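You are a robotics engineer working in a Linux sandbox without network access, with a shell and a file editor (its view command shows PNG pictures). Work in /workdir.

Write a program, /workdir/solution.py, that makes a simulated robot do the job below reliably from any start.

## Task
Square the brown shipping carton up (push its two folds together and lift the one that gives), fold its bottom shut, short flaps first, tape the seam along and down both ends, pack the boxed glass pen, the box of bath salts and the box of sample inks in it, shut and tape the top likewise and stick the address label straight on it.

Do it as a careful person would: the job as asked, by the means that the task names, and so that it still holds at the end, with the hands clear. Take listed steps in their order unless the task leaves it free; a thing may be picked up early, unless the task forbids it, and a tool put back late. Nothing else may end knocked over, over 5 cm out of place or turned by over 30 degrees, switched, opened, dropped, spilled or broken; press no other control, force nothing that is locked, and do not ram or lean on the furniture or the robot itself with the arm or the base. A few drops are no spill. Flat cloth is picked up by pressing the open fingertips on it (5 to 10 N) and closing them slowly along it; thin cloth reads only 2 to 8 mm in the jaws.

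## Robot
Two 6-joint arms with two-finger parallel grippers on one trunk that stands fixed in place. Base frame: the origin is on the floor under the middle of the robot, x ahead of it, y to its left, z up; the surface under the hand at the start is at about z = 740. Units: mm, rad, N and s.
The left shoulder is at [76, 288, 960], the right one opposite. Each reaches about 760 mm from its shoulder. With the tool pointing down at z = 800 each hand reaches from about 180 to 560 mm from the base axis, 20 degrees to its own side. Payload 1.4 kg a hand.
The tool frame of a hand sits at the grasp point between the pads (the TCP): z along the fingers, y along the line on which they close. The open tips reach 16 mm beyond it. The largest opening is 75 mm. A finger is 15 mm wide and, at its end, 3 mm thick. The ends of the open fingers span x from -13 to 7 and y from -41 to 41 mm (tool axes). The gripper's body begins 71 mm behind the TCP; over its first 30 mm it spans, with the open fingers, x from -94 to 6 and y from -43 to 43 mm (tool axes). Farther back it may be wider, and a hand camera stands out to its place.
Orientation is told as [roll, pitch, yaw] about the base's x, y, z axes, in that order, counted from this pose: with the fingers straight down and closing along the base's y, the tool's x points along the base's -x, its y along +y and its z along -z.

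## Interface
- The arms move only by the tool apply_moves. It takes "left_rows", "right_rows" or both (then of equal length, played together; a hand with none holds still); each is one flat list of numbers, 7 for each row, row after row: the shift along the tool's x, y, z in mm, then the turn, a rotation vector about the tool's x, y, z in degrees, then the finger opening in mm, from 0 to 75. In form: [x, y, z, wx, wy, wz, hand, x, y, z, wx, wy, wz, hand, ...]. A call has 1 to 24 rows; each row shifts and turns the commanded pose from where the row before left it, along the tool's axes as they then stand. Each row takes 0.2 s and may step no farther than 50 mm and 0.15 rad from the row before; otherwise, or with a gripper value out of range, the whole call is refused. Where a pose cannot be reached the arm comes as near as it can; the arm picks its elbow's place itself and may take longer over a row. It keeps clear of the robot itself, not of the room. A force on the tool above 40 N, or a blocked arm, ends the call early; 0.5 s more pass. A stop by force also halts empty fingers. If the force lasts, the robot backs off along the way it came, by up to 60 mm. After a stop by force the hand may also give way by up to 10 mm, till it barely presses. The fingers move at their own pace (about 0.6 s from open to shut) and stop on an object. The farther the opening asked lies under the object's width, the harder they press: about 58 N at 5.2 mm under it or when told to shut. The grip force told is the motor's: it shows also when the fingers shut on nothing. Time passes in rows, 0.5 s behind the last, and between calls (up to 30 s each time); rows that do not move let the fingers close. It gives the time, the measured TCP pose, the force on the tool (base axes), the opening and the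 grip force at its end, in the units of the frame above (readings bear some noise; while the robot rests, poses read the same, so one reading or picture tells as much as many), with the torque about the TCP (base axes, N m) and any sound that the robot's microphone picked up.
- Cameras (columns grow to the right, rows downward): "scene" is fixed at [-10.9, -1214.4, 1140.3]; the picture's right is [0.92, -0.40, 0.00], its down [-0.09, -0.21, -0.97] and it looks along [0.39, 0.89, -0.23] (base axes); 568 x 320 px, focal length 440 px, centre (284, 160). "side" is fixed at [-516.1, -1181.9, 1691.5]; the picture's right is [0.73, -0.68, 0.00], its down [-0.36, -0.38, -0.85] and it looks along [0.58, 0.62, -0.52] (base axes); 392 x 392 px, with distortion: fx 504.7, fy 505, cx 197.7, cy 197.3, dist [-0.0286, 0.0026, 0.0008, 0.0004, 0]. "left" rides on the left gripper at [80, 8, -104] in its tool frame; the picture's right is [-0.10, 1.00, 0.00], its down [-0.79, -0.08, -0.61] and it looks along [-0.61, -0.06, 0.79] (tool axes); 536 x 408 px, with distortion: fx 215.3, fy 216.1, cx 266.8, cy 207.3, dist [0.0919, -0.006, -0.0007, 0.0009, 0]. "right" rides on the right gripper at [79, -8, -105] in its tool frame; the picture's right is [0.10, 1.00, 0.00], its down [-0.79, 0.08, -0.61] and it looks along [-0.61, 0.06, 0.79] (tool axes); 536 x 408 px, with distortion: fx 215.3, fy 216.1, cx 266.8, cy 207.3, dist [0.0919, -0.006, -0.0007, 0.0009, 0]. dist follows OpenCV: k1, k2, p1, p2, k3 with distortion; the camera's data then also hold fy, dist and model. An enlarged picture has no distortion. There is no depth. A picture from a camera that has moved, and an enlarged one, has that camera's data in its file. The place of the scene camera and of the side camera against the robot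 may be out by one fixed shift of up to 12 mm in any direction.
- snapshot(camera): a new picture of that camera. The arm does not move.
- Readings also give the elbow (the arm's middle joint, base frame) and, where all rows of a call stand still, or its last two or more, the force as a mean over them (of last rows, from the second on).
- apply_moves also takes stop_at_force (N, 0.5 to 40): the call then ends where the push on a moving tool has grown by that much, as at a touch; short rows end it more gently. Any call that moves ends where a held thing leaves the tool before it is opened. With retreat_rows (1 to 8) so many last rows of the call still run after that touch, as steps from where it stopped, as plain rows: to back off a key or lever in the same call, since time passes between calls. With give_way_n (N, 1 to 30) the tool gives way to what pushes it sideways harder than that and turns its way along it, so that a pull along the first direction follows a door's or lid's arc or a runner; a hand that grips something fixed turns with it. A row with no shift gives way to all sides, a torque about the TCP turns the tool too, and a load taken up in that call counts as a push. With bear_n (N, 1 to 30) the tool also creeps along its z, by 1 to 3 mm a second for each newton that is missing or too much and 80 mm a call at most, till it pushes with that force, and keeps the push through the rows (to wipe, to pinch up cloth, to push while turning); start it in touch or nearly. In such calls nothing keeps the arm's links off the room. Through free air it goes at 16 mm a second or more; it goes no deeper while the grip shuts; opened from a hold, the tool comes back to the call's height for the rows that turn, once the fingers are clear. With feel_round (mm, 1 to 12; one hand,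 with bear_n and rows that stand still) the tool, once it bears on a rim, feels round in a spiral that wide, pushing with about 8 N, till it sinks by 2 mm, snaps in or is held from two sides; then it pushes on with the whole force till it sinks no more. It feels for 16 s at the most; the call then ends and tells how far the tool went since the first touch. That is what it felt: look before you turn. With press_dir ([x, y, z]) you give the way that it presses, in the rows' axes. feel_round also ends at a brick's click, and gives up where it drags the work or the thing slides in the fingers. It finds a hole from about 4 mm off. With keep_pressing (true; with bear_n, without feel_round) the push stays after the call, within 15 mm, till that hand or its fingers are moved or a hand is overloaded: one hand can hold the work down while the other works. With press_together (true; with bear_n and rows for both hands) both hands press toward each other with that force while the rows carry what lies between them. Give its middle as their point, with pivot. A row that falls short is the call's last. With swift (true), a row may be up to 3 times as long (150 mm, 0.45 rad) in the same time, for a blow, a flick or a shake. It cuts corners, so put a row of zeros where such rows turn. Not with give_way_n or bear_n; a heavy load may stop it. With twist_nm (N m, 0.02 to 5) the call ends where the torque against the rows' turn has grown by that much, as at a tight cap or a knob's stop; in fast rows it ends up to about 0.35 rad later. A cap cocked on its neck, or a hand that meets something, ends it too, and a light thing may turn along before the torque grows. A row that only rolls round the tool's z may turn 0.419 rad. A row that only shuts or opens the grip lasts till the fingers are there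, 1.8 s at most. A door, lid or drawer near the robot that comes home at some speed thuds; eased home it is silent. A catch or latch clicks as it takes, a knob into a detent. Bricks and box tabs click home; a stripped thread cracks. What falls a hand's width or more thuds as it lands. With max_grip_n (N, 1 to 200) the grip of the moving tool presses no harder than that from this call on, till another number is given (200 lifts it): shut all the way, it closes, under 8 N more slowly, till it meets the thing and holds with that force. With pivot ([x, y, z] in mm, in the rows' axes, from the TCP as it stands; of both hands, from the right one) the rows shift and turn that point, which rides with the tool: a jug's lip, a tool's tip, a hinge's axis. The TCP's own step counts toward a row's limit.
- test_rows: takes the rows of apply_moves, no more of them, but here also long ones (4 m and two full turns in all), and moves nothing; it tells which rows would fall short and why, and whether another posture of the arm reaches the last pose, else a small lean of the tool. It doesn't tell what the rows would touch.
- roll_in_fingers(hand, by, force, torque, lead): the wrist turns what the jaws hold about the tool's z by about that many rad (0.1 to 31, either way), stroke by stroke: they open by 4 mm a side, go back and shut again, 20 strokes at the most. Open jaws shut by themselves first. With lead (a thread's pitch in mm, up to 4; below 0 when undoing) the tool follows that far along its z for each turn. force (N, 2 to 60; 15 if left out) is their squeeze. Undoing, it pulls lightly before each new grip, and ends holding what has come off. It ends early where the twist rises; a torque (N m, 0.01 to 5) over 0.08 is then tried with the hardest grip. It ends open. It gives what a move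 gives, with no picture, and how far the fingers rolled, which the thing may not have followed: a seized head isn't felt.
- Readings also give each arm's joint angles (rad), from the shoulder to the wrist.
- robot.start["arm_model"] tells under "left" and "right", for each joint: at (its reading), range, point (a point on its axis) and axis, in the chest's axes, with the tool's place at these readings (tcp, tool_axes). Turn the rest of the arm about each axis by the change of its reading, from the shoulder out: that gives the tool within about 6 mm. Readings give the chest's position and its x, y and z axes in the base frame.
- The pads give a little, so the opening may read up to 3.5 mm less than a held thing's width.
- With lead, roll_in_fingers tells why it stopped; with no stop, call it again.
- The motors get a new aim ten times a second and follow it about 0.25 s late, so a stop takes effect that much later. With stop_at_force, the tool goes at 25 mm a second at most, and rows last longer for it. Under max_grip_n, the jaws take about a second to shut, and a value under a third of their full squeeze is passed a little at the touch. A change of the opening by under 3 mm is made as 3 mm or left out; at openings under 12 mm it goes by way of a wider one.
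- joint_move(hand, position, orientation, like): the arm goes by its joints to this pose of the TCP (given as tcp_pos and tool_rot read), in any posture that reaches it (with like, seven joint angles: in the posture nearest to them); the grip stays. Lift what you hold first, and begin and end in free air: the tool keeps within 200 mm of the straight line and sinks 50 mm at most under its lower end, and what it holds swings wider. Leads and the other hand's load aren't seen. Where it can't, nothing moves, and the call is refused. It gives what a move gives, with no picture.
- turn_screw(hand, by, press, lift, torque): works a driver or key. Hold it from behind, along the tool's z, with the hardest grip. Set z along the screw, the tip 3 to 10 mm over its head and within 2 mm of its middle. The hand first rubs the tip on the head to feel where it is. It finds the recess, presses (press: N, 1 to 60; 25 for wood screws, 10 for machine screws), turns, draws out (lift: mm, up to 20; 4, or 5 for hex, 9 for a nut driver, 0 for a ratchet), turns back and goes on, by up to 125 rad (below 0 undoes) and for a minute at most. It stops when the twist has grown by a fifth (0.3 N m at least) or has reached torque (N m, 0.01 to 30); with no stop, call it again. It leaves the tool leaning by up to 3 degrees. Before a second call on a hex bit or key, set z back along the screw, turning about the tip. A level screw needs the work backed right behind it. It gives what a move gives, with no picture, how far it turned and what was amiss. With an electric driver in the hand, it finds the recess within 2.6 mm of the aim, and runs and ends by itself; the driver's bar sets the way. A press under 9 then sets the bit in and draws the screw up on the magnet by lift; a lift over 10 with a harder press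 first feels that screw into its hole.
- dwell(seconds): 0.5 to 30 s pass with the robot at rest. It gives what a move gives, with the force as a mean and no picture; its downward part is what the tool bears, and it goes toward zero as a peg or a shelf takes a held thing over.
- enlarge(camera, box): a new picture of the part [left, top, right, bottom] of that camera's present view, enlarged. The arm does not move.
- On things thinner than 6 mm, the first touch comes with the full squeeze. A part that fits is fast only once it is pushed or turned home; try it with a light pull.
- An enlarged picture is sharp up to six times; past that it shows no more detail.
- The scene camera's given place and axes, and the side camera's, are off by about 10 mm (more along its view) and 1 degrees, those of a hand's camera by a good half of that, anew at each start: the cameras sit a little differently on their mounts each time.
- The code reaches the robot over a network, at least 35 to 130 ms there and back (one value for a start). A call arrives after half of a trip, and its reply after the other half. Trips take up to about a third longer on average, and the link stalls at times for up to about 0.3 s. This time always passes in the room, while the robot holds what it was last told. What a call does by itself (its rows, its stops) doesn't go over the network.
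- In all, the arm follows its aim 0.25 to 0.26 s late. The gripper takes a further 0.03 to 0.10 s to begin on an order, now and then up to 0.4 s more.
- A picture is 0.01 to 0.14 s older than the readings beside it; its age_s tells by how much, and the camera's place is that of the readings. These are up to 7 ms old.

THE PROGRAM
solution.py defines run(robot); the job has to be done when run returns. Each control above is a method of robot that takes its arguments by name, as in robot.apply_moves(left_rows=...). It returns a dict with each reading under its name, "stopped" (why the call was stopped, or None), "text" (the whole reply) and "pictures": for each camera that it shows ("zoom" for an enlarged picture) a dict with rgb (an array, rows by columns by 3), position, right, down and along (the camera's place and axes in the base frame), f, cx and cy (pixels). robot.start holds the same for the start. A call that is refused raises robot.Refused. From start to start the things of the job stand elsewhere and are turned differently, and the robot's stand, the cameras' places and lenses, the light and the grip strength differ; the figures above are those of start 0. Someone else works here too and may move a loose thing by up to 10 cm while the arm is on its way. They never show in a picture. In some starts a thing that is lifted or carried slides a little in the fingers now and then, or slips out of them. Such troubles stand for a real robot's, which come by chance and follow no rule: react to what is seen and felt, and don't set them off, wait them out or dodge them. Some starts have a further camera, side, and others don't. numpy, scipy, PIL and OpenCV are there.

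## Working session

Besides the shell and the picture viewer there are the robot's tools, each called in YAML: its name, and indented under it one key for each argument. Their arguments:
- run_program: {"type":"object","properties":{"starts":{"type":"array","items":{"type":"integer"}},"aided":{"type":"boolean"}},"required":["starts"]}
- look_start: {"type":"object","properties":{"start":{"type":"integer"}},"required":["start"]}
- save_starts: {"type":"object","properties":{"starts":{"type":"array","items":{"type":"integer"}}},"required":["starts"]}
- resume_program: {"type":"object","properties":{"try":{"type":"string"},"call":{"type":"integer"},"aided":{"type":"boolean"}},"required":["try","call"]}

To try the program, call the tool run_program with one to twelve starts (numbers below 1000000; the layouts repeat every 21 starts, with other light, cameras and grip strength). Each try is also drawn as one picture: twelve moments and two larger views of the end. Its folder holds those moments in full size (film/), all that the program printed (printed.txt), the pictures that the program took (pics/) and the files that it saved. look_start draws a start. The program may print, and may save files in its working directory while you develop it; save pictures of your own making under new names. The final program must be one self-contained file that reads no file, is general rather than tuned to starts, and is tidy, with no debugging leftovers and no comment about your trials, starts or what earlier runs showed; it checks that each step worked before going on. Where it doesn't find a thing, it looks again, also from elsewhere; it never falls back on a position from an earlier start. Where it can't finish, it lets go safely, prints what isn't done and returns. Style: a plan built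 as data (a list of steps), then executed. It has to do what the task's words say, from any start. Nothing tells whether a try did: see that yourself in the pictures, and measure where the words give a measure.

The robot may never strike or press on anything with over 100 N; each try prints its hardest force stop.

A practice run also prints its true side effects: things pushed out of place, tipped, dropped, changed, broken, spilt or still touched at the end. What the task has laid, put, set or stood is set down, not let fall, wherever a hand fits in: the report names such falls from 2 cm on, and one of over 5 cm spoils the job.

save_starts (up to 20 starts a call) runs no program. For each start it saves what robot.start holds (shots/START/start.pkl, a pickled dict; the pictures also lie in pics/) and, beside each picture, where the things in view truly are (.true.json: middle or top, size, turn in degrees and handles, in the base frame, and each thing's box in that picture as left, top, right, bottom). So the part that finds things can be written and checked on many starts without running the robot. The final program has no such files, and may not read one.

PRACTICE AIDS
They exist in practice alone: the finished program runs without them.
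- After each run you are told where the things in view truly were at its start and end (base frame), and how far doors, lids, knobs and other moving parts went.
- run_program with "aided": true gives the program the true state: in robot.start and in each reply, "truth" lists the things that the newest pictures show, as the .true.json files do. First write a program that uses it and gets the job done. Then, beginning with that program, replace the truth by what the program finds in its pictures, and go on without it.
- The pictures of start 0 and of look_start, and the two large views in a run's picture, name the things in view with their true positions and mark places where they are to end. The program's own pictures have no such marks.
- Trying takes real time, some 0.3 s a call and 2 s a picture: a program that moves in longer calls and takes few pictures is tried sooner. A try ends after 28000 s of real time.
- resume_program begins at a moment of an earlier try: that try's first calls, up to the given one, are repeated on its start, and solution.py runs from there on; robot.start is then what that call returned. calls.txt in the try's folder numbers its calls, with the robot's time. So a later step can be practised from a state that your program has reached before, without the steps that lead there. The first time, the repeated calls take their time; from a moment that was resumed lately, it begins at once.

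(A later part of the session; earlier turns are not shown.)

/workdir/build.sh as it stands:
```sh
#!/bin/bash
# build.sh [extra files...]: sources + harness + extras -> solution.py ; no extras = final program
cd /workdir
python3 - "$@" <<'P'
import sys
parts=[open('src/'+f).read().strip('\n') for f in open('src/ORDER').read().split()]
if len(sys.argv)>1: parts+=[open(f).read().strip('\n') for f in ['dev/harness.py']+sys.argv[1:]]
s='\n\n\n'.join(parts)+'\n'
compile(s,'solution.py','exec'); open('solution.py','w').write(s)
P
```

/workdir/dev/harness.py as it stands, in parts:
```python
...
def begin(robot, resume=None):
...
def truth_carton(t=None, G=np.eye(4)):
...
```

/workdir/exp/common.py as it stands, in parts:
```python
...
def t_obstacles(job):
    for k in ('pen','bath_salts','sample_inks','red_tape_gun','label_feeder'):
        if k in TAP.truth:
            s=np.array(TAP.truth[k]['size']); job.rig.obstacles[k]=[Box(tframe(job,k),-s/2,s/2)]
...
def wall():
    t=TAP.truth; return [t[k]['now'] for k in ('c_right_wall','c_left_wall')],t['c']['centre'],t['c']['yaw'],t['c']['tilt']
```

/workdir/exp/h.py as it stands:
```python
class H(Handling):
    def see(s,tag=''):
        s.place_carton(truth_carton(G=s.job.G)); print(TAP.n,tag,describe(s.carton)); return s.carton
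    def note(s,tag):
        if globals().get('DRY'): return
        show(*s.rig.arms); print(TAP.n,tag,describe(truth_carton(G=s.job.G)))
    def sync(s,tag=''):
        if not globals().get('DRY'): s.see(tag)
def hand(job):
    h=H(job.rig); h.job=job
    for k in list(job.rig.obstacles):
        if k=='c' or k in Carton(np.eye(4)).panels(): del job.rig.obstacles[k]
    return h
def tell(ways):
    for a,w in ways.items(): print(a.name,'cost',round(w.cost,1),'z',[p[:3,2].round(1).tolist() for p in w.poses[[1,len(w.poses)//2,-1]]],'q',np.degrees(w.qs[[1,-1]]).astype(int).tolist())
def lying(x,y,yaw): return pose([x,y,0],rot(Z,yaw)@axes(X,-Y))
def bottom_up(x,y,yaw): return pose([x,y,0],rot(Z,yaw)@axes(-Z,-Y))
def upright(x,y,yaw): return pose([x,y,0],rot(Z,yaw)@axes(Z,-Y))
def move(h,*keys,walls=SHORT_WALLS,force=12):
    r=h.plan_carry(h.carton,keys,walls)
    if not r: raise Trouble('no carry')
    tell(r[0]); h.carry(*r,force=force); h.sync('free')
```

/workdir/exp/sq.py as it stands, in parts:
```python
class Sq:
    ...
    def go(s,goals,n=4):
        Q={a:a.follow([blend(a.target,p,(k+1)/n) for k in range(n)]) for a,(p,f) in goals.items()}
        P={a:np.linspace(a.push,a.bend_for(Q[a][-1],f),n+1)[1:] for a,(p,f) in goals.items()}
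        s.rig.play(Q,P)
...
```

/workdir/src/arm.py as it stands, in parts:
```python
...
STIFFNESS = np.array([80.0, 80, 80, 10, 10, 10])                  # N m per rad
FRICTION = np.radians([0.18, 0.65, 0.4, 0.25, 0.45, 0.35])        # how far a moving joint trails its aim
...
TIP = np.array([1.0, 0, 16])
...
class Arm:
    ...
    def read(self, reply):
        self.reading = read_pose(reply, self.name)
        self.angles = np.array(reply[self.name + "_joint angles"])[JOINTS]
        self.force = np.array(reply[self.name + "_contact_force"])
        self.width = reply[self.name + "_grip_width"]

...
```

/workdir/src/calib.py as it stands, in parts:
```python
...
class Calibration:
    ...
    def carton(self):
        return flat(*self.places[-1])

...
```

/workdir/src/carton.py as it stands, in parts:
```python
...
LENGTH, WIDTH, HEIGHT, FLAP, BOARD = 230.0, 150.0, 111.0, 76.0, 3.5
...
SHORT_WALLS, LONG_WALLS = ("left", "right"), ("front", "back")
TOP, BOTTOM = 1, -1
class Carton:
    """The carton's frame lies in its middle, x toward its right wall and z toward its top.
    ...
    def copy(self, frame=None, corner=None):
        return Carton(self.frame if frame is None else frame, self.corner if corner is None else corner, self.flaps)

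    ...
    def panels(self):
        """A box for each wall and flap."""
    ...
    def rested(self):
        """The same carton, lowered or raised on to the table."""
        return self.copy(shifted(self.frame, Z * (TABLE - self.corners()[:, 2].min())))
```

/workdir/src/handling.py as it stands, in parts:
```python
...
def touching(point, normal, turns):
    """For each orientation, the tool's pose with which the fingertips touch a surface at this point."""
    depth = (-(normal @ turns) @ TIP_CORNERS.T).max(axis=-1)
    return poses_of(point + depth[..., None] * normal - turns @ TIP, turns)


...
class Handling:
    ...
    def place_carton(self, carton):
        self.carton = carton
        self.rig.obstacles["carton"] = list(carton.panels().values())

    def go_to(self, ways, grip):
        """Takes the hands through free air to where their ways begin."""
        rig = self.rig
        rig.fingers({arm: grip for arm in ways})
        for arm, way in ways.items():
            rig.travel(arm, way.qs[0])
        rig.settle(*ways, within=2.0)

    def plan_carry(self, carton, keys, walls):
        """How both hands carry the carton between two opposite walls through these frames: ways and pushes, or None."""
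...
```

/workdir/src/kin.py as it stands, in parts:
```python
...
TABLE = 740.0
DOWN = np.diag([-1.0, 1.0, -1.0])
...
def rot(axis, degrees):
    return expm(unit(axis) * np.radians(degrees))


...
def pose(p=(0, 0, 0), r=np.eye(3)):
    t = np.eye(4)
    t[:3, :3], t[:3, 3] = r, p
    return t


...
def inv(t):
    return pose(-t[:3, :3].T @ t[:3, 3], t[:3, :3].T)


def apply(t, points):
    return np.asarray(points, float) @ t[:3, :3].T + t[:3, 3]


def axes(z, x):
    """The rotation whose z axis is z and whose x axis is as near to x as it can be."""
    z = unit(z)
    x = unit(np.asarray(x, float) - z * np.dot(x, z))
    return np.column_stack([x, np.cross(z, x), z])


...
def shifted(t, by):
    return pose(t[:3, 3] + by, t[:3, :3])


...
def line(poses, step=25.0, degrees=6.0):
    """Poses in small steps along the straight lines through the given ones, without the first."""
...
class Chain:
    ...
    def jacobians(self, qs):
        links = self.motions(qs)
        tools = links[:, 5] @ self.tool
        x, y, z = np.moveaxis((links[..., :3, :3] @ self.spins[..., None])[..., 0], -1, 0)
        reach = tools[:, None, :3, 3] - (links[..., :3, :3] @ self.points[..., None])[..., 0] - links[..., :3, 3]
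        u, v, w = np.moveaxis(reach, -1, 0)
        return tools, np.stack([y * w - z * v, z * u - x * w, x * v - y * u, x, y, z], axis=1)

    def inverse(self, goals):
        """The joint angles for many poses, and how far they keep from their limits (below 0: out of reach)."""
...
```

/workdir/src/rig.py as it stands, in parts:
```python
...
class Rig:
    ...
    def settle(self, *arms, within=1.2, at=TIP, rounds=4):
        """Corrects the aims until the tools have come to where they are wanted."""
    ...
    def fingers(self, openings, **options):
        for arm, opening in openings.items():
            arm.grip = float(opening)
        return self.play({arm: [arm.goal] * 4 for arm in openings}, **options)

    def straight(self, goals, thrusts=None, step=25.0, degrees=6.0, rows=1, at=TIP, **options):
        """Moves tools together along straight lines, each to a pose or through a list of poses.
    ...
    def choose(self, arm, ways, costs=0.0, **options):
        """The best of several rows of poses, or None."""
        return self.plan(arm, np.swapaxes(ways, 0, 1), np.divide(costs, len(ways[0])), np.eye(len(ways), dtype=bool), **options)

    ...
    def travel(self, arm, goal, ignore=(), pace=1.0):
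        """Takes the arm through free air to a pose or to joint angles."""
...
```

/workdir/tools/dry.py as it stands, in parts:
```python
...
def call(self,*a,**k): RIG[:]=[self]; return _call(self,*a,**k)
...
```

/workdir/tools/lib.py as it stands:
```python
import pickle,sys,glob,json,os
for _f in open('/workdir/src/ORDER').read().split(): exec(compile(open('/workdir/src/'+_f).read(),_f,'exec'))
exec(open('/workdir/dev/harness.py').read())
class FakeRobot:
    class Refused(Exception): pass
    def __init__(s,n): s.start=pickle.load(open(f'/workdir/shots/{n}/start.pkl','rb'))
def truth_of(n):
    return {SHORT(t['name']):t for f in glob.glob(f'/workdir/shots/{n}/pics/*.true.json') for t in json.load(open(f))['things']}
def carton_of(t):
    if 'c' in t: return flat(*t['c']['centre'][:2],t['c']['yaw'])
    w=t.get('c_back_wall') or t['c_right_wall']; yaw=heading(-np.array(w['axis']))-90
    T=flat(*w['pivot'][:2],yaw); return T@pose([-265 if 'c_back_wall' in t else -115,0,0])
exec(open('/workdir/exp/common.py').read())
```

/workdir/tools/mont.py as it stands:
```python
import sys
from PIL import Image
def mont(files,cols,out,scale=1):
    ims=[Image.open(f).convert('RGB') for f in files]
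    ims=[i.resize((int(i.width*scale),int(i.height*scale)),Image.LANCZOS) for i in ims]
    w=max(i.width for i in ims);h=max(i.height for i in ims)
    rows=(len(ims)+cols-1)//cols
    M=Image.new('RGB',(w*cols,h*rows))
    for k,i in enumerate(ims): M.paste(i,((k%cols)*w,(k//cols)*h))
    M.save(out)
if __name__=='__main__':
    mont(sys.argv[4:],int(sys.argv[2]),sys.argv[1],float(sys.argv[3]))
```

View /tmp/m.png

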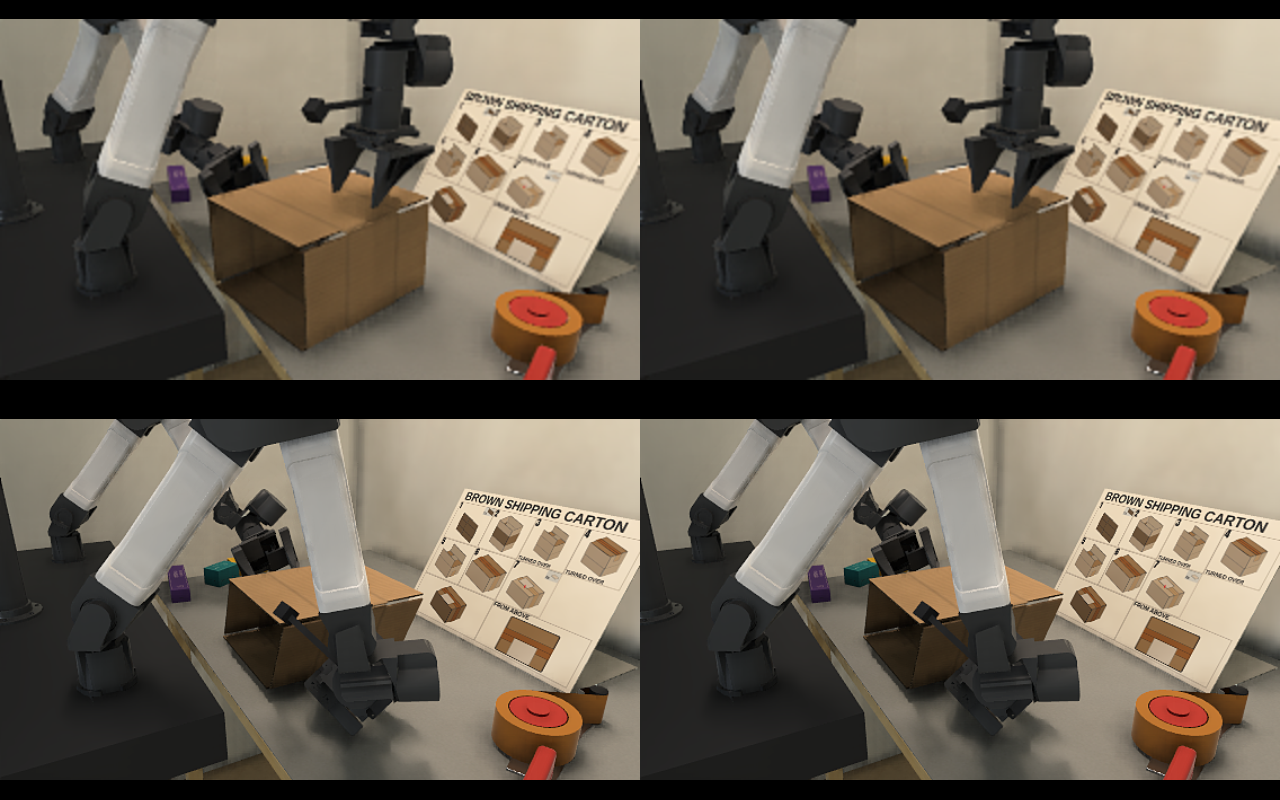

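```bash
cd /workdir && cat >> src/handling.py <<'E'

    def plan_haul(self, carton, frames, flaps, arms):
        """How one hand, pinching one of these flaps, takes the carton through these frames: arm and way, or None."""
        stages = [carton.copy(frame) for frame in [carton.frame] * 2 + frames + frames[-1:]]
        grasps, costs = [], []
        for flap in flaps:
            face = inv(carton.frame) @ carton.flap(*flap)
            half = (WIDTH if flap[0] in SHORT_WALLS else LENGTH) / 2
            for place in np.linspace(-1, 1, 7) * (half - 45):
                for lean in range(-70, 71, 10):
                    for side in (X, -X):
                        grasps.append(face @ pose([place, 0, FLAP - 14], rot(Y, lean) @ axes(-Z, side)))
                        costs.append((place / 25) ** 2 + (lean / 40) ** 2)
        layers = np.array([stage.frame for stage in stages])[:, None] @ np.array(grasps)
        for k in (0, -1):
            layers[k, :, :3, 3] += 45 * stages[k].flap(*flaps[0])[:3, 2]
        touched = [list(stage.panels().values()) for stage in stages]
        ways = [(arm, self.rig.choose(arm, layers.swapaxes(0, 1), costs, grip=30, ignore=("carton", "arm"), touched=touched))
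                for arm in arms]
        return min((pair for pair in ways if pair[1]), key=lambda pair: pair[1].cost, default=None)
E
cat >> exp/h.py <<'E'
def rested_frames(c,keys,lift=0):
    fr=[c.copy(f).rested().frame for f in line([c.frame,*keys],60,15)]
    return [shifted(f,Z*lift) for f in fr[:-1]]+fr[-1:]
def wrench(a):
    """force at the tip that explains the joints' bend beyond the feed-forward"""
    m=a.angles; aim=a.motors.inverse(a.sent)[0][0]; tau=(aim-m-FRICTION*a.way)*STIFFNESS
    tool,jac=(x[0] for x in a.chain.jacobians(a.q)); r=tool[:3,:3]@TIP
    A=(jac[:3].T+np.cross(jac[3:].T,r))*1e-3; w=1/(FRICTION*STIFFNESS+.02)
    return np.linalg.lstsq(A*w[:,None],tau*w,rcond=None)[0],(tau*1000).round()
E
cat > /tmp/g.py <<'E'
exec(open('/workdir/tools/lib.py').read()); exec(open('/workdir/exp/h.py').read())
job=begin(FakeRobot(4),'013*/ck_0152*'); t_obstacles(job); h=hand(job); job.rig.obstacles.clear(); L,R=job.rig.arms
cost=lambda r:(f'{r[1].cost:4.0f}' if r else '   -')
print('yaw -30..30: back flap L | R | short flaps L | R')
for x in (330,400,470,540):
  for y in (-280,-180,-80):
    s=''
    for flaps in ([('back',BOTTOM)],[('left',BOTTOM),('right',BOTTOM)]):
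      for a in (L,R):
        for yaw in range(-30,31,15):
            c=Carton(lying(x,y,yaw)).rested(); s+=cost(h.plan_haul(c,rested_frames(c,[bottom_up(430,-150,10)]),flaps,[a]))
        s+=' |'
    print(x,str(y).rjust(4),s)
E
python3 /tmp/g.py
```

```text
yaw -30..30: back flap L | R | short flaps L | R
330 -280    -   -   -   -   - |   -   -   -   -   - |   -   -   -   -   - |   -   -   -   -   - |
330 -180    -   -   -   -   - |   -   -   -   -   - |   -   -   -   -   - |   -   -   -   -   - |
330  -80    -   -   -   -   - |   -   -   -   -   - |   -   -   -   -   - |   -   -   -   -   - |
400 -280    -   -   -   -   - |   -   -   -   -   - |   -   -   -   -   - |   -   -   -   -   - |
400 -180    -   -   -   -   - |   -   -   -   -   - |   -   -   -   -   - |   -   -   -   -   - |
400  -80    -   -   -   -   - |   -   -   -   -   - |   -   -   -   -   - |   -   -   -   -   - |
470 -280   29  27  25   -   - |   -   -   -   -   - |   -   -   -   -   - |   -   -   -   -   - |
470 -180    -   -   -   -   - |   -   -   -   -   - |   -   -   -   -   - |   -   -   -   -   - |
470  -80    -   -   -   -   - |   -   -   -   -   - |   -   -   -   -   - |   -   -   -   -   - |
540 -280   24  23  23  23  26 |   -   -   -   -   - |   -   -   -   -   - |   -   -   -   -   - |
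540 -180   54   -  30  24  23 |   -   -   -   -   - |   -   -   -   -   - |   -   -   -   -   - |
540  -80    -   -   -   -  27 |   -   -   -   -   - |   -   -   -   -   - |   -   -   -   -   - |
```

```bash
cd /workdir && cat > exp/e9.py <<'E'
def run(robot):
    job=begin(robot,'009*/ck_0090*'); rig=job.rig; L,R=rig.arms; C=job.C; t_obstacles(job); rig.fingers({R:0})
    def drag(p,lean,N,grip=0,d=Y,span=45):
        r=rot(Y,-lean)@DOWN; T=touching(np.array(p,float),Z,r[None])[0]; R.lead*=0; rig.fingers({R:grip})
        rig.travel(R,shifted(T,25*Z)); rig.settle(R); rig.straight({R:[T,T]},{R:[0*Z,-N*Z]},rows=3); t0=apply(R.tool,TIP); f0=wrench(R)[0]; out=[]
        for s in (1,-1):
            rig.straight({R:shifted(T,s*span*d)},{R:-N*Z},step=6); out.append((wrench(R)[0],apply(R.tool,TIP)-t0))
        print('lean',lean,'N',N,'grip',grip,'z',t0[2].round(1),f0,*[f'F {f} moved {m}' for f,m in out],TAP.truth['c']['centre'])
        rig.straight({R:shifted(R.tool,30*Z)},rows=3)
    drag([330,-520,TABLE],0,6); drag([330,-520,TABLE],30,6)
    z=lambda x:apply(C,[x,0,min(12.5,7+(x+115)*5.5/150)])
    drag(z(70),0,6); drag(z(70),30,6); drag(z(70),15,3); drag(z(70),0,6,75)
E
./build.sh exp/common.py exp/h.py exp/e9.py && python3 tools/dry.py 4 2>&1 | tail -3 | cut -c1-200
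```

```text
lean 15 N 3 grip 0 z 754.2 [ 0.   0.2 -3.4] F [-0.1  0.1 -2.9] moved [-0.4 45.1 -0.3] F [ 0.  -0.1 -3.1] moved [ -0.6 -43.8  -0.5] [353.0, -154.0, 742.0]
lean 0 N 6 grip 75 z 752.9 [-0.1  0.2 -6.4] F [-0.1  0.1 -6.1] moved [-0.3 44.9 -0.3] F [ 0.  -0.1 -6. ] moved [ -0.6 -43.8  -0.5] [353.0, -154.0, 742.0]
dry ok: robot s 70 cpu s 0
```

resume_program:
  try: "009_start4"
  call: 90
  aided: true

```text
start 4: the program ran to its end; ended at 264 s after 54 calls; force stops 0; side effects: none; picture: runs/020_start4/film.png
truly, at the start (base frame, mm): brown shipping carton middle [353.0, -154.0, 742.0], turned -77.0 degrees; boxed glass pen middle [313.0, 116.0, 756.0], turned 73.0 degrees; brown shipping carton inside top [305.0, -165.0, 818.0], turned -77.0 degrees; box of bath salts middle [478.0, 219.0, 760.0], turned -14.0 degrees; box of sample inks middle [436.0, 91.0, 762.0], turned -161.0 degrees; address label middle [581.0, 65.0, 815.0], turned -85.0 degrees; brown shipping carton left wall middle [344.0, -115.0, 748.0], turned to 2.0 degrees (shut 90.0, open 0.0); brown shipping carton front bottom flap middle [262.0, -175.0, 742.0], turned to 0.0 degrees (shut 90.0, open 0.0); brown shipping carton back wall middle [386.0, -301.0, 751.0], turned to 178.0 degrees (shut 90.0, open 0.0); brown shipping carton left bottom flap middle [257.0, -135.0, 748.0], turned to 0.0 degrees (shut 90.0, open 0.0); brown shipping carton back bottom flap middle [295.0, -321.0, 751.0], turned to 0.0 degrees (shut 90.0, open 0.0); brown shipping carton front top flap middle [445.0, -134.0, 742.0], turned to 0.0 degrees (shut 90.0, open 0.0); brown shipping carton left top flap middle [432.0, -95.0, 748.0], turned to 0.0 degrees (shut 90.0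, open 0.0); brown shipping carton right wall middle [395.0, -340.0, 744.0], turned to 2.0 degrees (shut 90.0, open 0.0); brown shipping carton back top flap middle [478.0, -280.0, 751.0], turned to 0.0 degrees (shut 90.0, open 0.0); brown shipping carton right bottom flap middle [307.0, -359.0, 744.0], turned to -0.0 degrees (shut 90.0, open 0.0)
truly, at the end (base frame, mm): boxed glass pen middle [295.0, 322.0, 756.0], turned 79.0 degrees; brown shipping carton inside top [304.0, -278.0, 818.0], turned -75.0 degrees; box of bath salts middle [502.0, 368.0, 760.0], turned -1.0 degrees; box of sample inks middle [412.0, 321.0, 762.0], turned -151.0 degrees; address label middle [581.0, 65.0, 815.0], turned -85.0 degrees; brown shipping carton left wall middle [341.0, -226.0, 748.0], turned to 2.0 degrees (shut 90.0, open 0.0); brown shipping carton front top flap middle [442.0, -240.0, 742.0], turned to 0.0 degrees (shut 90.0, open 0.0); brown shipping carton left top flap middle [428.0, -203.0, 748.0], turned to 0.0 degrees (shut 90.0, open 0.0); brown shipping carton left bottom flap middle [255.0, -250.0, 748.0], turned to 0.0 degrees (shut 90.0, open 0.0); brown shipping carton front bottom flap middle [261.0, -290.0, 742.0], turned to 0.0 degrees (shut 90.0, open 0.0); brown shipping carton back wall middle [391.0, -410.0, 751.0], turned to 178.0 degrees (shut 90.0, open 0.0); brown shipping carton back top flap middle [482.0, -385.0, 751.0], turned to 0.0 degrees (shut 90.0, open 0.0); brown shipping carton back bottom flap middle [301.0, -434.0, 751.0], turned to 0.0 degrees (shut 90.0, open 0.0); brown shipping carton right wall middle [402.0, -449.0, 744.0], turned to 2.0 degrees (shut 90.0, open 0.0); brown shipping carton right top flap middle [489.0, -425.0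, 744.0], turned to -0.0 degrees (shut 90.0, open 0.0); brown shipping carton right bottom flap middle [315.0, -472.0, 744.0], turned to -0.0 degrees (shut 90.0, open 0.0)
truly, parts that move: brown shipping carton left wall turns from 90 (shut) to 0 (open) degrees: 2 at the start, 2 to 2 on the way, 2 at the end; brown shipping carton front bottom flap turns from 90 (shut) to 0 (open) degrees: 0 at the start, 0 to 0 on the way, 0 at the end; brown shipping carton back wall turns from 90 (shut) to 0 (open) degrees: 178 at the start, 178 to 178 on the way, 178 at the end; brown shipping carton left bottom flap turns from 90 (shut) to 0 (open) degrees: 0 at the start, 0 to 0 on the way, 0 at the end; brown shipping carton back bottom flap turns from 90 (shut) to 0 (open) degrees: 0 at the start, 0 to 0 on the way, 0 at the end; brown shipping carton front top flap turns from 90 (shut) to 0 (open) degrees: 0 at the start, 0 to 0 on the way, 0 at the end; brown shipping carton left top flap turns from 90 (shut) to 0 (open) degrees: 0 at the start, 0 to 0 on the way, 0 at the end; brown shipping carton right wall turns from 90 (shut) to 0 (open) degrees: 2 at the start, 2 to 2 on the way, 2 at the end
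lean 0 N 6 grip 0 z 739.3 [ 0.1 -0.1 -4.8] F [ 0.6  3.5 -2.5] moved [ 5.1 24.1  0.2] F [-2.3 -7.5 -6. ] moved [0.9 5.  0.1] [353.0, -154.0, 742.0]
lean 30 N 6 grip 0 z 742.0 [ 0.  -0.1 -5.2] F [-0.4  3.  -2.1] moved [-1.  28.3  0.1] F [-1.6 -8.4 -8.6] moved [-4.4 22.4 -0.7] [353.0, -154.0, 742.0]
lean 0 N 6 grip 0 z 751.2 [ 0.2 -0.4 -4.3] F [-0.2  2.2 -5.5] moved [-1.1 30.8  0.1] F [ 0.1 -2.3 -5. ] moved [  2.7 -35.3   0. ] [353.0, -154.0, 742.0]
lean 30 N 6 grip 0 z 754.1 [ 1.6 -0.2 -8.5] F [  1.3   3.5 -10.3] moved [ 0.6 22.3  0. ] F [ 1.6 -2.5 -7.5] moved [ -2.  -33.5  -0.3] [353.0, -154.0, 742.0]
lean 15 N 3 grip 0 z 752.1 [ 0.4 -0.  -3.1] F [-0.1  1.7 -2.5] moved [-0.6 34.9 -0.7] F [ 0.5 -1.8 -2.6] moved [ -0.4 -36.1   0.5] [353.0, -154.0, 742.0]
lean 0 N 6 grip 75 z 751.3 [ 0.1 -0.1 -5.3] F [-0.   1.5 -5.1] moved [-1.6 35.7 -1.3] F [ 0.3 -2.  -4.9] moved [  1.6 -35.8   0.6] [353.0, -154.0, 742.0]
```

```bash
cd /workdir && cat > exp/e10.py <<'E'
def run(robot):
    job=begin(robot,'013*/ck_0152*'); s=Sq(job); rig=job.rig; L,R=rig.arms; h=hand(job)
    for k in range(4): s.go({s.R:(shifted(s.R.target,(s.ex*.6+Z*.8)*22),0*Z)},2)
    R.lead*=0; L.lead*=0
    if globals().get('DRY'): h.place_carton(Carton(lying(382,-255,13)).rested())
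    else: h.see()
    t_obstacles(job); c=h.carton
    def st(tag):
        t=truth_carton(G=job.G) if not globals().get('DRY') else c
        print(tag,*[f"| {a.name[0]} on wall {apply(inv(t.wall(a.name)),apply(a.tool,TIP))} err {apply(a.tool,TIP)-apply(a.target,TIP)} F {wrench(a)[0]}" for a in rig.arms],'|',t.frame[:3,3],t.frame[2,0].round(2),round(t.corner,1))
    ways,pushes,end=h.plan_carry(c,[c.frame],SHORT_WALLS); tell(ways); h.go_to(ways,75); rig.settle(L,R,within=.7); st('pre')
    T={a:ways[a].poses[1] for a in ways}; n={a:pushes[a][1] for a in ways}; print([T[a][:3,1].round(2) for a in T])
    rig.straight({a:shifted(T[a],n[a]*2) for a in T},rows=5); st('touch')
    for N in (6,9):
        f={a:N*n[a] for a in T}
        rig.straight(T,f,rows=4); st(f'N{N}')
        for z in (10,20,30,20,10,0):
            rig.straight({a:shifted(T[a],Z*z) for a in T},f,rows=3); st(z)
            if z==30: rig.call('dwell',seconds=5); st('wait')
    rig.straight(T,rows=3); rig.straight({a:ways[a].poses[0] for a in T}); st('off')
E
./build.sh exp/common.py exp/sq.py exp/h.py exp/e10.py && python3 tools/dry.py 4 2>&1 | tail -3 | cut -c1-200
```

```text
0 | l on wall [-0.   3.5  0.8] err [0.6 0.7 0. ] F [  1.7 -10.7  -0.4] | r on wall [ 0.3  6.  -0.1] err [ 0.  -0.8  0.4] F [-1.9  9.2 -0.3] | [ 382.  -255.   818.5] 0.0 90.0
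off | l on wall [ 0.2 24.5 -0.8] err [-0.7 -0.6 -0.2] F [-0.2 -1.  -0.2] | r on wall [ 0.2 26.6  0.4] err [0.3 0.7 0.2] F [-0.1 -0.4  0.2] | [ 382.  -255.   818.5] 0.0 90.0
dry ok: robot s 32 cpu s 0
```

resume_program:
  try: "013_start4"
  call: 152
  aided: true

```text
start 4: the program ran to its end; ended at 342 s after 33 calls; force stops 0; side effects: none; picture: runs/021_start4/film.png
truly, at the start (base frame, mm): brown shipping carton middle [353.0, -154.0, 742.0], turned -77.0 degrees; boxed glass pen middle [313.0, 116.0, 756.0], turned 73.0 degrees; brown shipping carton inside top [305.0, -165.0, 818.0], turned -77.0 degrees; box of bath salts middle [478.0, 219.0, 760.0], turned -14.0 degrees; box of sample inks middle [436.0, 91.0, 762.0], turned -161.0 degrees; address label middle [581.0, 65.0, 815.0], turned -85.0 degrees; brown shipping carton left wall middle [344.0, -115.0, 748.0], turned to 2.0 degrees (shut 90.0, open 0.0); brown shipping carton front bottom flap middle [262.0, -175.0, 742.0], turned to 0.0 degrees (shut 90.0, open 0.0); brown shipping carton back wall middle [386.0, -301.0, 751.0], turned to 178.0 degrees (shut 90.0, open 0.0); brown shipping carton left bottom flap middle [257.0, -135.0, 748.0], turned to 0.0 degrees (shut 90.0, open 0.0); brown shipping carton back bottom flap middle [295.0, -321.0, 751.0], turned to 0.0 degrees (shut 90.0, open 0.0); brown shipping carton front top flap middle [445.0, -134.0, 742.0], turned to 0.0 degrees (shut 90.0, open 0.0); brown shipping carton left top flap middle [432.0, -95.0, 748.0], turned to 0.0 degrees (shut 90.0, open 0.0); brown shipping carton right wall middle [395.0, -340.0, 744.0], turned to 2.0 degrees (shut 90.0, open 0.0); brown shipping carton back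 top flap middle [478.0, -280.0, 751.0], turned to 0.0 degrees (shut 90.0, open 0.0); brown shipping carton right bottom flap middle [307.0, -359.0, 744.0], turned to -0.0 degrees (shut 90.0, open 0.0)
truly, at the end (base frame, mm): brown shipping carton middle [376.0, -266.0, 742.0], turned -78.0 degrees; boxed glass pen middle [295.0, 322.0, 756.0], turned 79.0 degrees; brown shipping carton inside top [328.0, -276.0, 818.0], turned -78.0 degrees; box of bath salts middle [502.0, 368.0, 760.0], turned -1.0 degrees; box of sample inks middle [412.0, 321.0, 762.0], turned -151.0 degrees; address label middle [581.0, 65.0, 815.0], turned -85.0 degrees; brown shipping carton right wall middle [400.0, -378.0, 819.0], turned to 91.5 degrees (shut 90.0, open 0.0); brown shipping carton left wall middle [352.0, -149.0, 819.0], turned to 91.5 degrees (shut 90.0, open 0.0); brown shipping carton right bottom flap middle [312.0, -397.0, 819.0], turned to -0.0 degrees (shut 90.0, open 0.0); brown shipping carton left top flap middle [440.0, -131.0, 819.0], turned to 1.1 degrees (shut 90.0, open 0.0); brown shipping carton left bottom flap middle [264.0, -168.0, 819.0], turned to -0.0 degrees (shut 90.0, open 0.0); brown shipping carton right top flap middle [488.0, -359.0, 819.0], turned to -0.0 degrees (shut 90.0, open 0.0); brown shipping carton back wall middle [375.0, -262.0, 895.0], turned to 88.5 degrees (shut 90.0, open 0.0); brown shipping carton back bottom flap middle [283.0, -281.0, 895.0], turned to 0.0 degrees (shut 90.0, open 0.0); brown shipping carton back top flap middle [467.0, -242.0, 895.0], turned to 0.0 degrees (shut 90.0, open 0.0); brown shipping carton front bottom flap middle [284.0, -285.0, 742.0], turned to 0.1 degrees (shut 90.0, open 0.0)
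truly, parts that move: brown shipping carton left wall turns from 90 (shut) to 0 (open) degrees: 2 at the start, 2 to 133.9 on the way, 91.5 at the end; brown shipping carton front bottom flap turns from 90 (shut) to 0 (open) degrees: 0 at the start, 0 to 0.1 on the way, 0.1 at the end; brown shipping carton back wall turns from 90 (shut) to 0 (open) degrees: 178 at the start, 46.1 to 178 on the way, 88.5 at the end; brown shipping carton left bottom flap turns from 90 (shut) to 0 (open) degrees: 0 at the start, 0 to 0 on the way, -0 at the end; brown shipping carton back bottom flap turns from 90 (shut) to 0 (open) degrees: 0 at the start, 0 to 0 on the way, 0 at the end; brown shipping carton front top flap turns from 90 (shut) to 0 (open) degrees: 0 at the start, 0 to 0.5 on the way, 0.5 at the end; brown shipping carton left top flap turns from 90 (shut) to 0 (open) degrees: 0 at the start, 0 to 1.1 on the way, 1.1 at the end; brown shipping carton right wall turns from 90 (shut) to 0 (open) degrees: 2 at the start, 2 to 133.9 on the way, 91.5 at the end
0.4 0.4] F [-7.5  2.8  6.9] | [ 382.1 -256.7  827.4] -0.07 95.6
30 | l on wall [-1.   1.9  0.4] err [ 2.2 -3.7  1.9] F [ 1.  -4.8 -0.5] | r on wall [31.8  4.5  4.3] err [2.5 1.  1.7] F [-7.5  2.8  7. ] | [ 382.  -256.7  834. ] -0.13 99.1
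wait | l on wall [-0.5  2.2  0.3] err [ 1.8 -3.4  1.3] F [ 1.  -4.9 -0.5] | r on wall [32.4  4.5  4.4] err [2.6 1.2 2.3] F [-7.5  2.6  7. ] | [ 381.9 -256.6  834. ] -0.13 99.1
20 | l on wall [-0.5  2.5  0.3] err [ 0.5 -2.5  2.3] F [ 1.2 -5.4 -0.3] | r on wall [21.8  4.6  4.3] err [3.  0.8 1.7] F [-8.   2.8  7.4] | [ 381.3 -256.4  829.5] -0.09 97.0
10 | l on wall [-0.4  2.2  0. ] err [-0.4 -1.9  0.9] F [ 1.2 -5.2 -0.1] | r on wall [9.9 5.  5. ] err [ 3.3  0.4 -0.2] F [-8.   2.7  7.5] | [ 380.8 -255.8  823.8] -0.04 94.0
0 | l on wall [-0.2  2.4  0.2] err [-1.4 -1.3  0.7] F [ 1.3 -5.5 -0.3] | r on wall [0.9 4.7 5.7] err [3.  0.9 0.8] F [-7.8  2.6  7.3] | [ 379.8 -255.4  818.8] -0.0 91.2
N9 | l on wall [0.1 2.5 0.2] err [-0.9 -1.7  0.1] F [ 1.9 -8.3 -0.6] | r on wall [-0.7  4.3  7.1] err [ 3.6  0.8 -0.7] F [-8.6  5.6  7.2] | [ 379.6 -256.   818.7] 0.0 91.4
10 | l on wall [-0.8  2.2  0.7] err [-0.6 -1.5 -5.1] F [ 1.9 -8.2 -0.4] | r on wall [9.3 4.2 6.3] err [ 3.2  1.4 -0.5] F [-8.5  5.4  7.2] | [ 379.7 -255.7  820.9] -0.02 92.0
20 | l on wall [-0.8  1.9  0.7] err [ 0.5 -2.5 -0.9] F [ 1.8 -8.1 -0.7] | r on wall [19.7  4.3  6.7] err [ 3.2  1.3 -0.6] F [-8.7  5.4  7.4] | [ 380.1 -256.2  827.6] -0.08 96.0
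30 | l on wall [-1.2  1.7  0.6] err [ 2.2 -4.6  5.1] F [ 1.8 -7.9 -1.2] | r on wall [29.9  4.1  6.8] err [ 2.7  1.6 -0.1] F [-7.9  5.3  6.7] | [ 380.9 -257.3  835.6] -0.15 100.5
wait | l on wall [-0.7  1.6  1. ] err [ 2.2 -4.6  5.1] F [ 1.8 -7.9 -1.2] | r on wall [29.9  4.3  6.7] err [ 2.7  1.6 -0.1] F [-7.9  5.3  6.7] | [ 380.7 -257.2  835.8] -0.15 100.7
20 | l on wall [1.1 2.4 0. ] err [ 0.6 -3.3  5.3] F [ 2.  -8.4 -1. ] | r on wall [22.3  4.2  6.5] err [3.2 1.3 1.9] F [-8.7  5.5  7.3] | [ 380.8 -256.9  831.7] -0.12 98.8
10 | l on wall [0.5 2.4 0.1] err [-0.2 -2.6  4.2] F [ 2.1 -8.6 -0.8] | r on wall [12.3  4.3  6.9] err [4.  0.8 2.3] F [-8.8  5.5  7.3] | [ 380.4 -256.7  826. ] -0.06 95.8
0 | l on wall [-0.4  2.3  0.3] err [-1.2 -1.6  1.1] F [ 2.2 -8.9 -0.3] | r on wall [1.4 4.6 6.7] err [3.4 0.9 1.7] F [-8.6  5.6  7.2] | [ 379.5 -255.8  819.2] -0.0 91.5
off | l on wall [ 5.  26.3 -0.8] err [-2.7 -0.3 -4.8] F [ 0.3 -0.6  0.1] | r on wall [ 1.9 25.4  3.2] err [-0.8  0.9  1.8] F [-5.4 -2.1  7.4] | [ 379.2 -256.1  818.7] -0.0 91.5
```

```bash
cd /workdir && head -n 9 runs/021_start4/printed.txt | cut -c1-260; tail -n 28 runs/021_start4/calls.txt | head -14 | cut -c1-200; python3 tools/mont.py /tmp/m.png 2 1 $(ls runs/021_start4/film/* | sed -n '8p;11p')
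```

```text
156  at [ 381.8 -254.6  818.7] x [0.23, -0.97, 0.0] z [0.97, 0.23, -0.0] corner 91.5 bot(f,r,b,l) [ 0. -0.  0. -0.] top [ 0.3 -0.   0.   1.1]
left cost 3.6 z [[0.0, -1.0, -0.1], [0.0, -1.0, -0.1], [0.0, -1.0, -0.1]] q [[39, 55, 114, -68, 41, 43], [37, 53, 119, -71, 39, 42]]
right cost 23.2 z [[0.3, 0.8, -0.5], [0.3, 0.8, -0.5], [0.3, 0.8, -0.5]] q [[-36, 57, 81, 68, 37, 7], [-38, 61, 73, 74, 38, 5]]
pre | l on wall [ 1.9 26.3 -1.3] err [-1.7  0.9 -1.7] F [ 0.3 -1.6 -0.9] | r on wall [ 0.4 27.1  0. ] err [-0.   0.2  0.3] F [-5.4 -2.3  7.6] | [ 381.8 -254.6  818.7] 0.0 91.5
[array([ 0.6,  0.1, -0.8]), array([0.7, 0.2, 0.6])]
touch | l on wall [ 0.6  3.4 -0.7] err [-0.5  0.6 -0.4] F [ 0.1 -1.4 -0.9] | r on wall [-2.8  5.6  3.2] err [ 2.3 -3.7 -2.8] F [-5.6 -1.   6.6] | [ 381.5 -256.4  818.7] -0.0 91.0
N6 | l on wall [-0.2  2.  -0.3] err [ 0.8 -2.5  0.4] F [ 1.1 -5.3 -0.6] | r on wall [1.7 4.8 4.4] err [ 2.3 -0.7  1.6] F [-6.7  3.5  6.3] | [ 381.3 -256.4  818.7] 0.0 91.1
10 | l on wall [-1.   2.  -0.3] err [ 0.3 -2.2 -4.6] F [ 1.1 -5.1 -0.2] | r on wall [10.8  4.4  4.2] err [3.3 0.4 1.1] F [-7.2  2.8  6.7] | [ 381.7 -256.   821.1] -0.02 91.7
20 | l on wall [-0.8  2.4  0.6] err [ 2.1 -2.5 -1.7] F [ 1.  -5.4 -0.5] | r on wall [20.5  4.3  4.5] err [3.3 0.4 0.4] F [-7.5  2.8  6.9] | [ 382.1 -256.7  827.4] -0.07 95.6
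158 298.2 s apply_moves
159 302.0 s apply_moves
160 302.8 s apply_moves
161 303.7 s apply_moves
162 304.6 s apply_moves
163 305.4 s apply_moves
164 306.4 s apply_moves
165 307.2 s apply_moves
166 308.2 s apply_moves
167 309.9 s apply_moves
168 311.3 s apply_moves
169 312.6 s apply_moves
170 313.8 s apply_moves
171 315.1 s apply_moves
```

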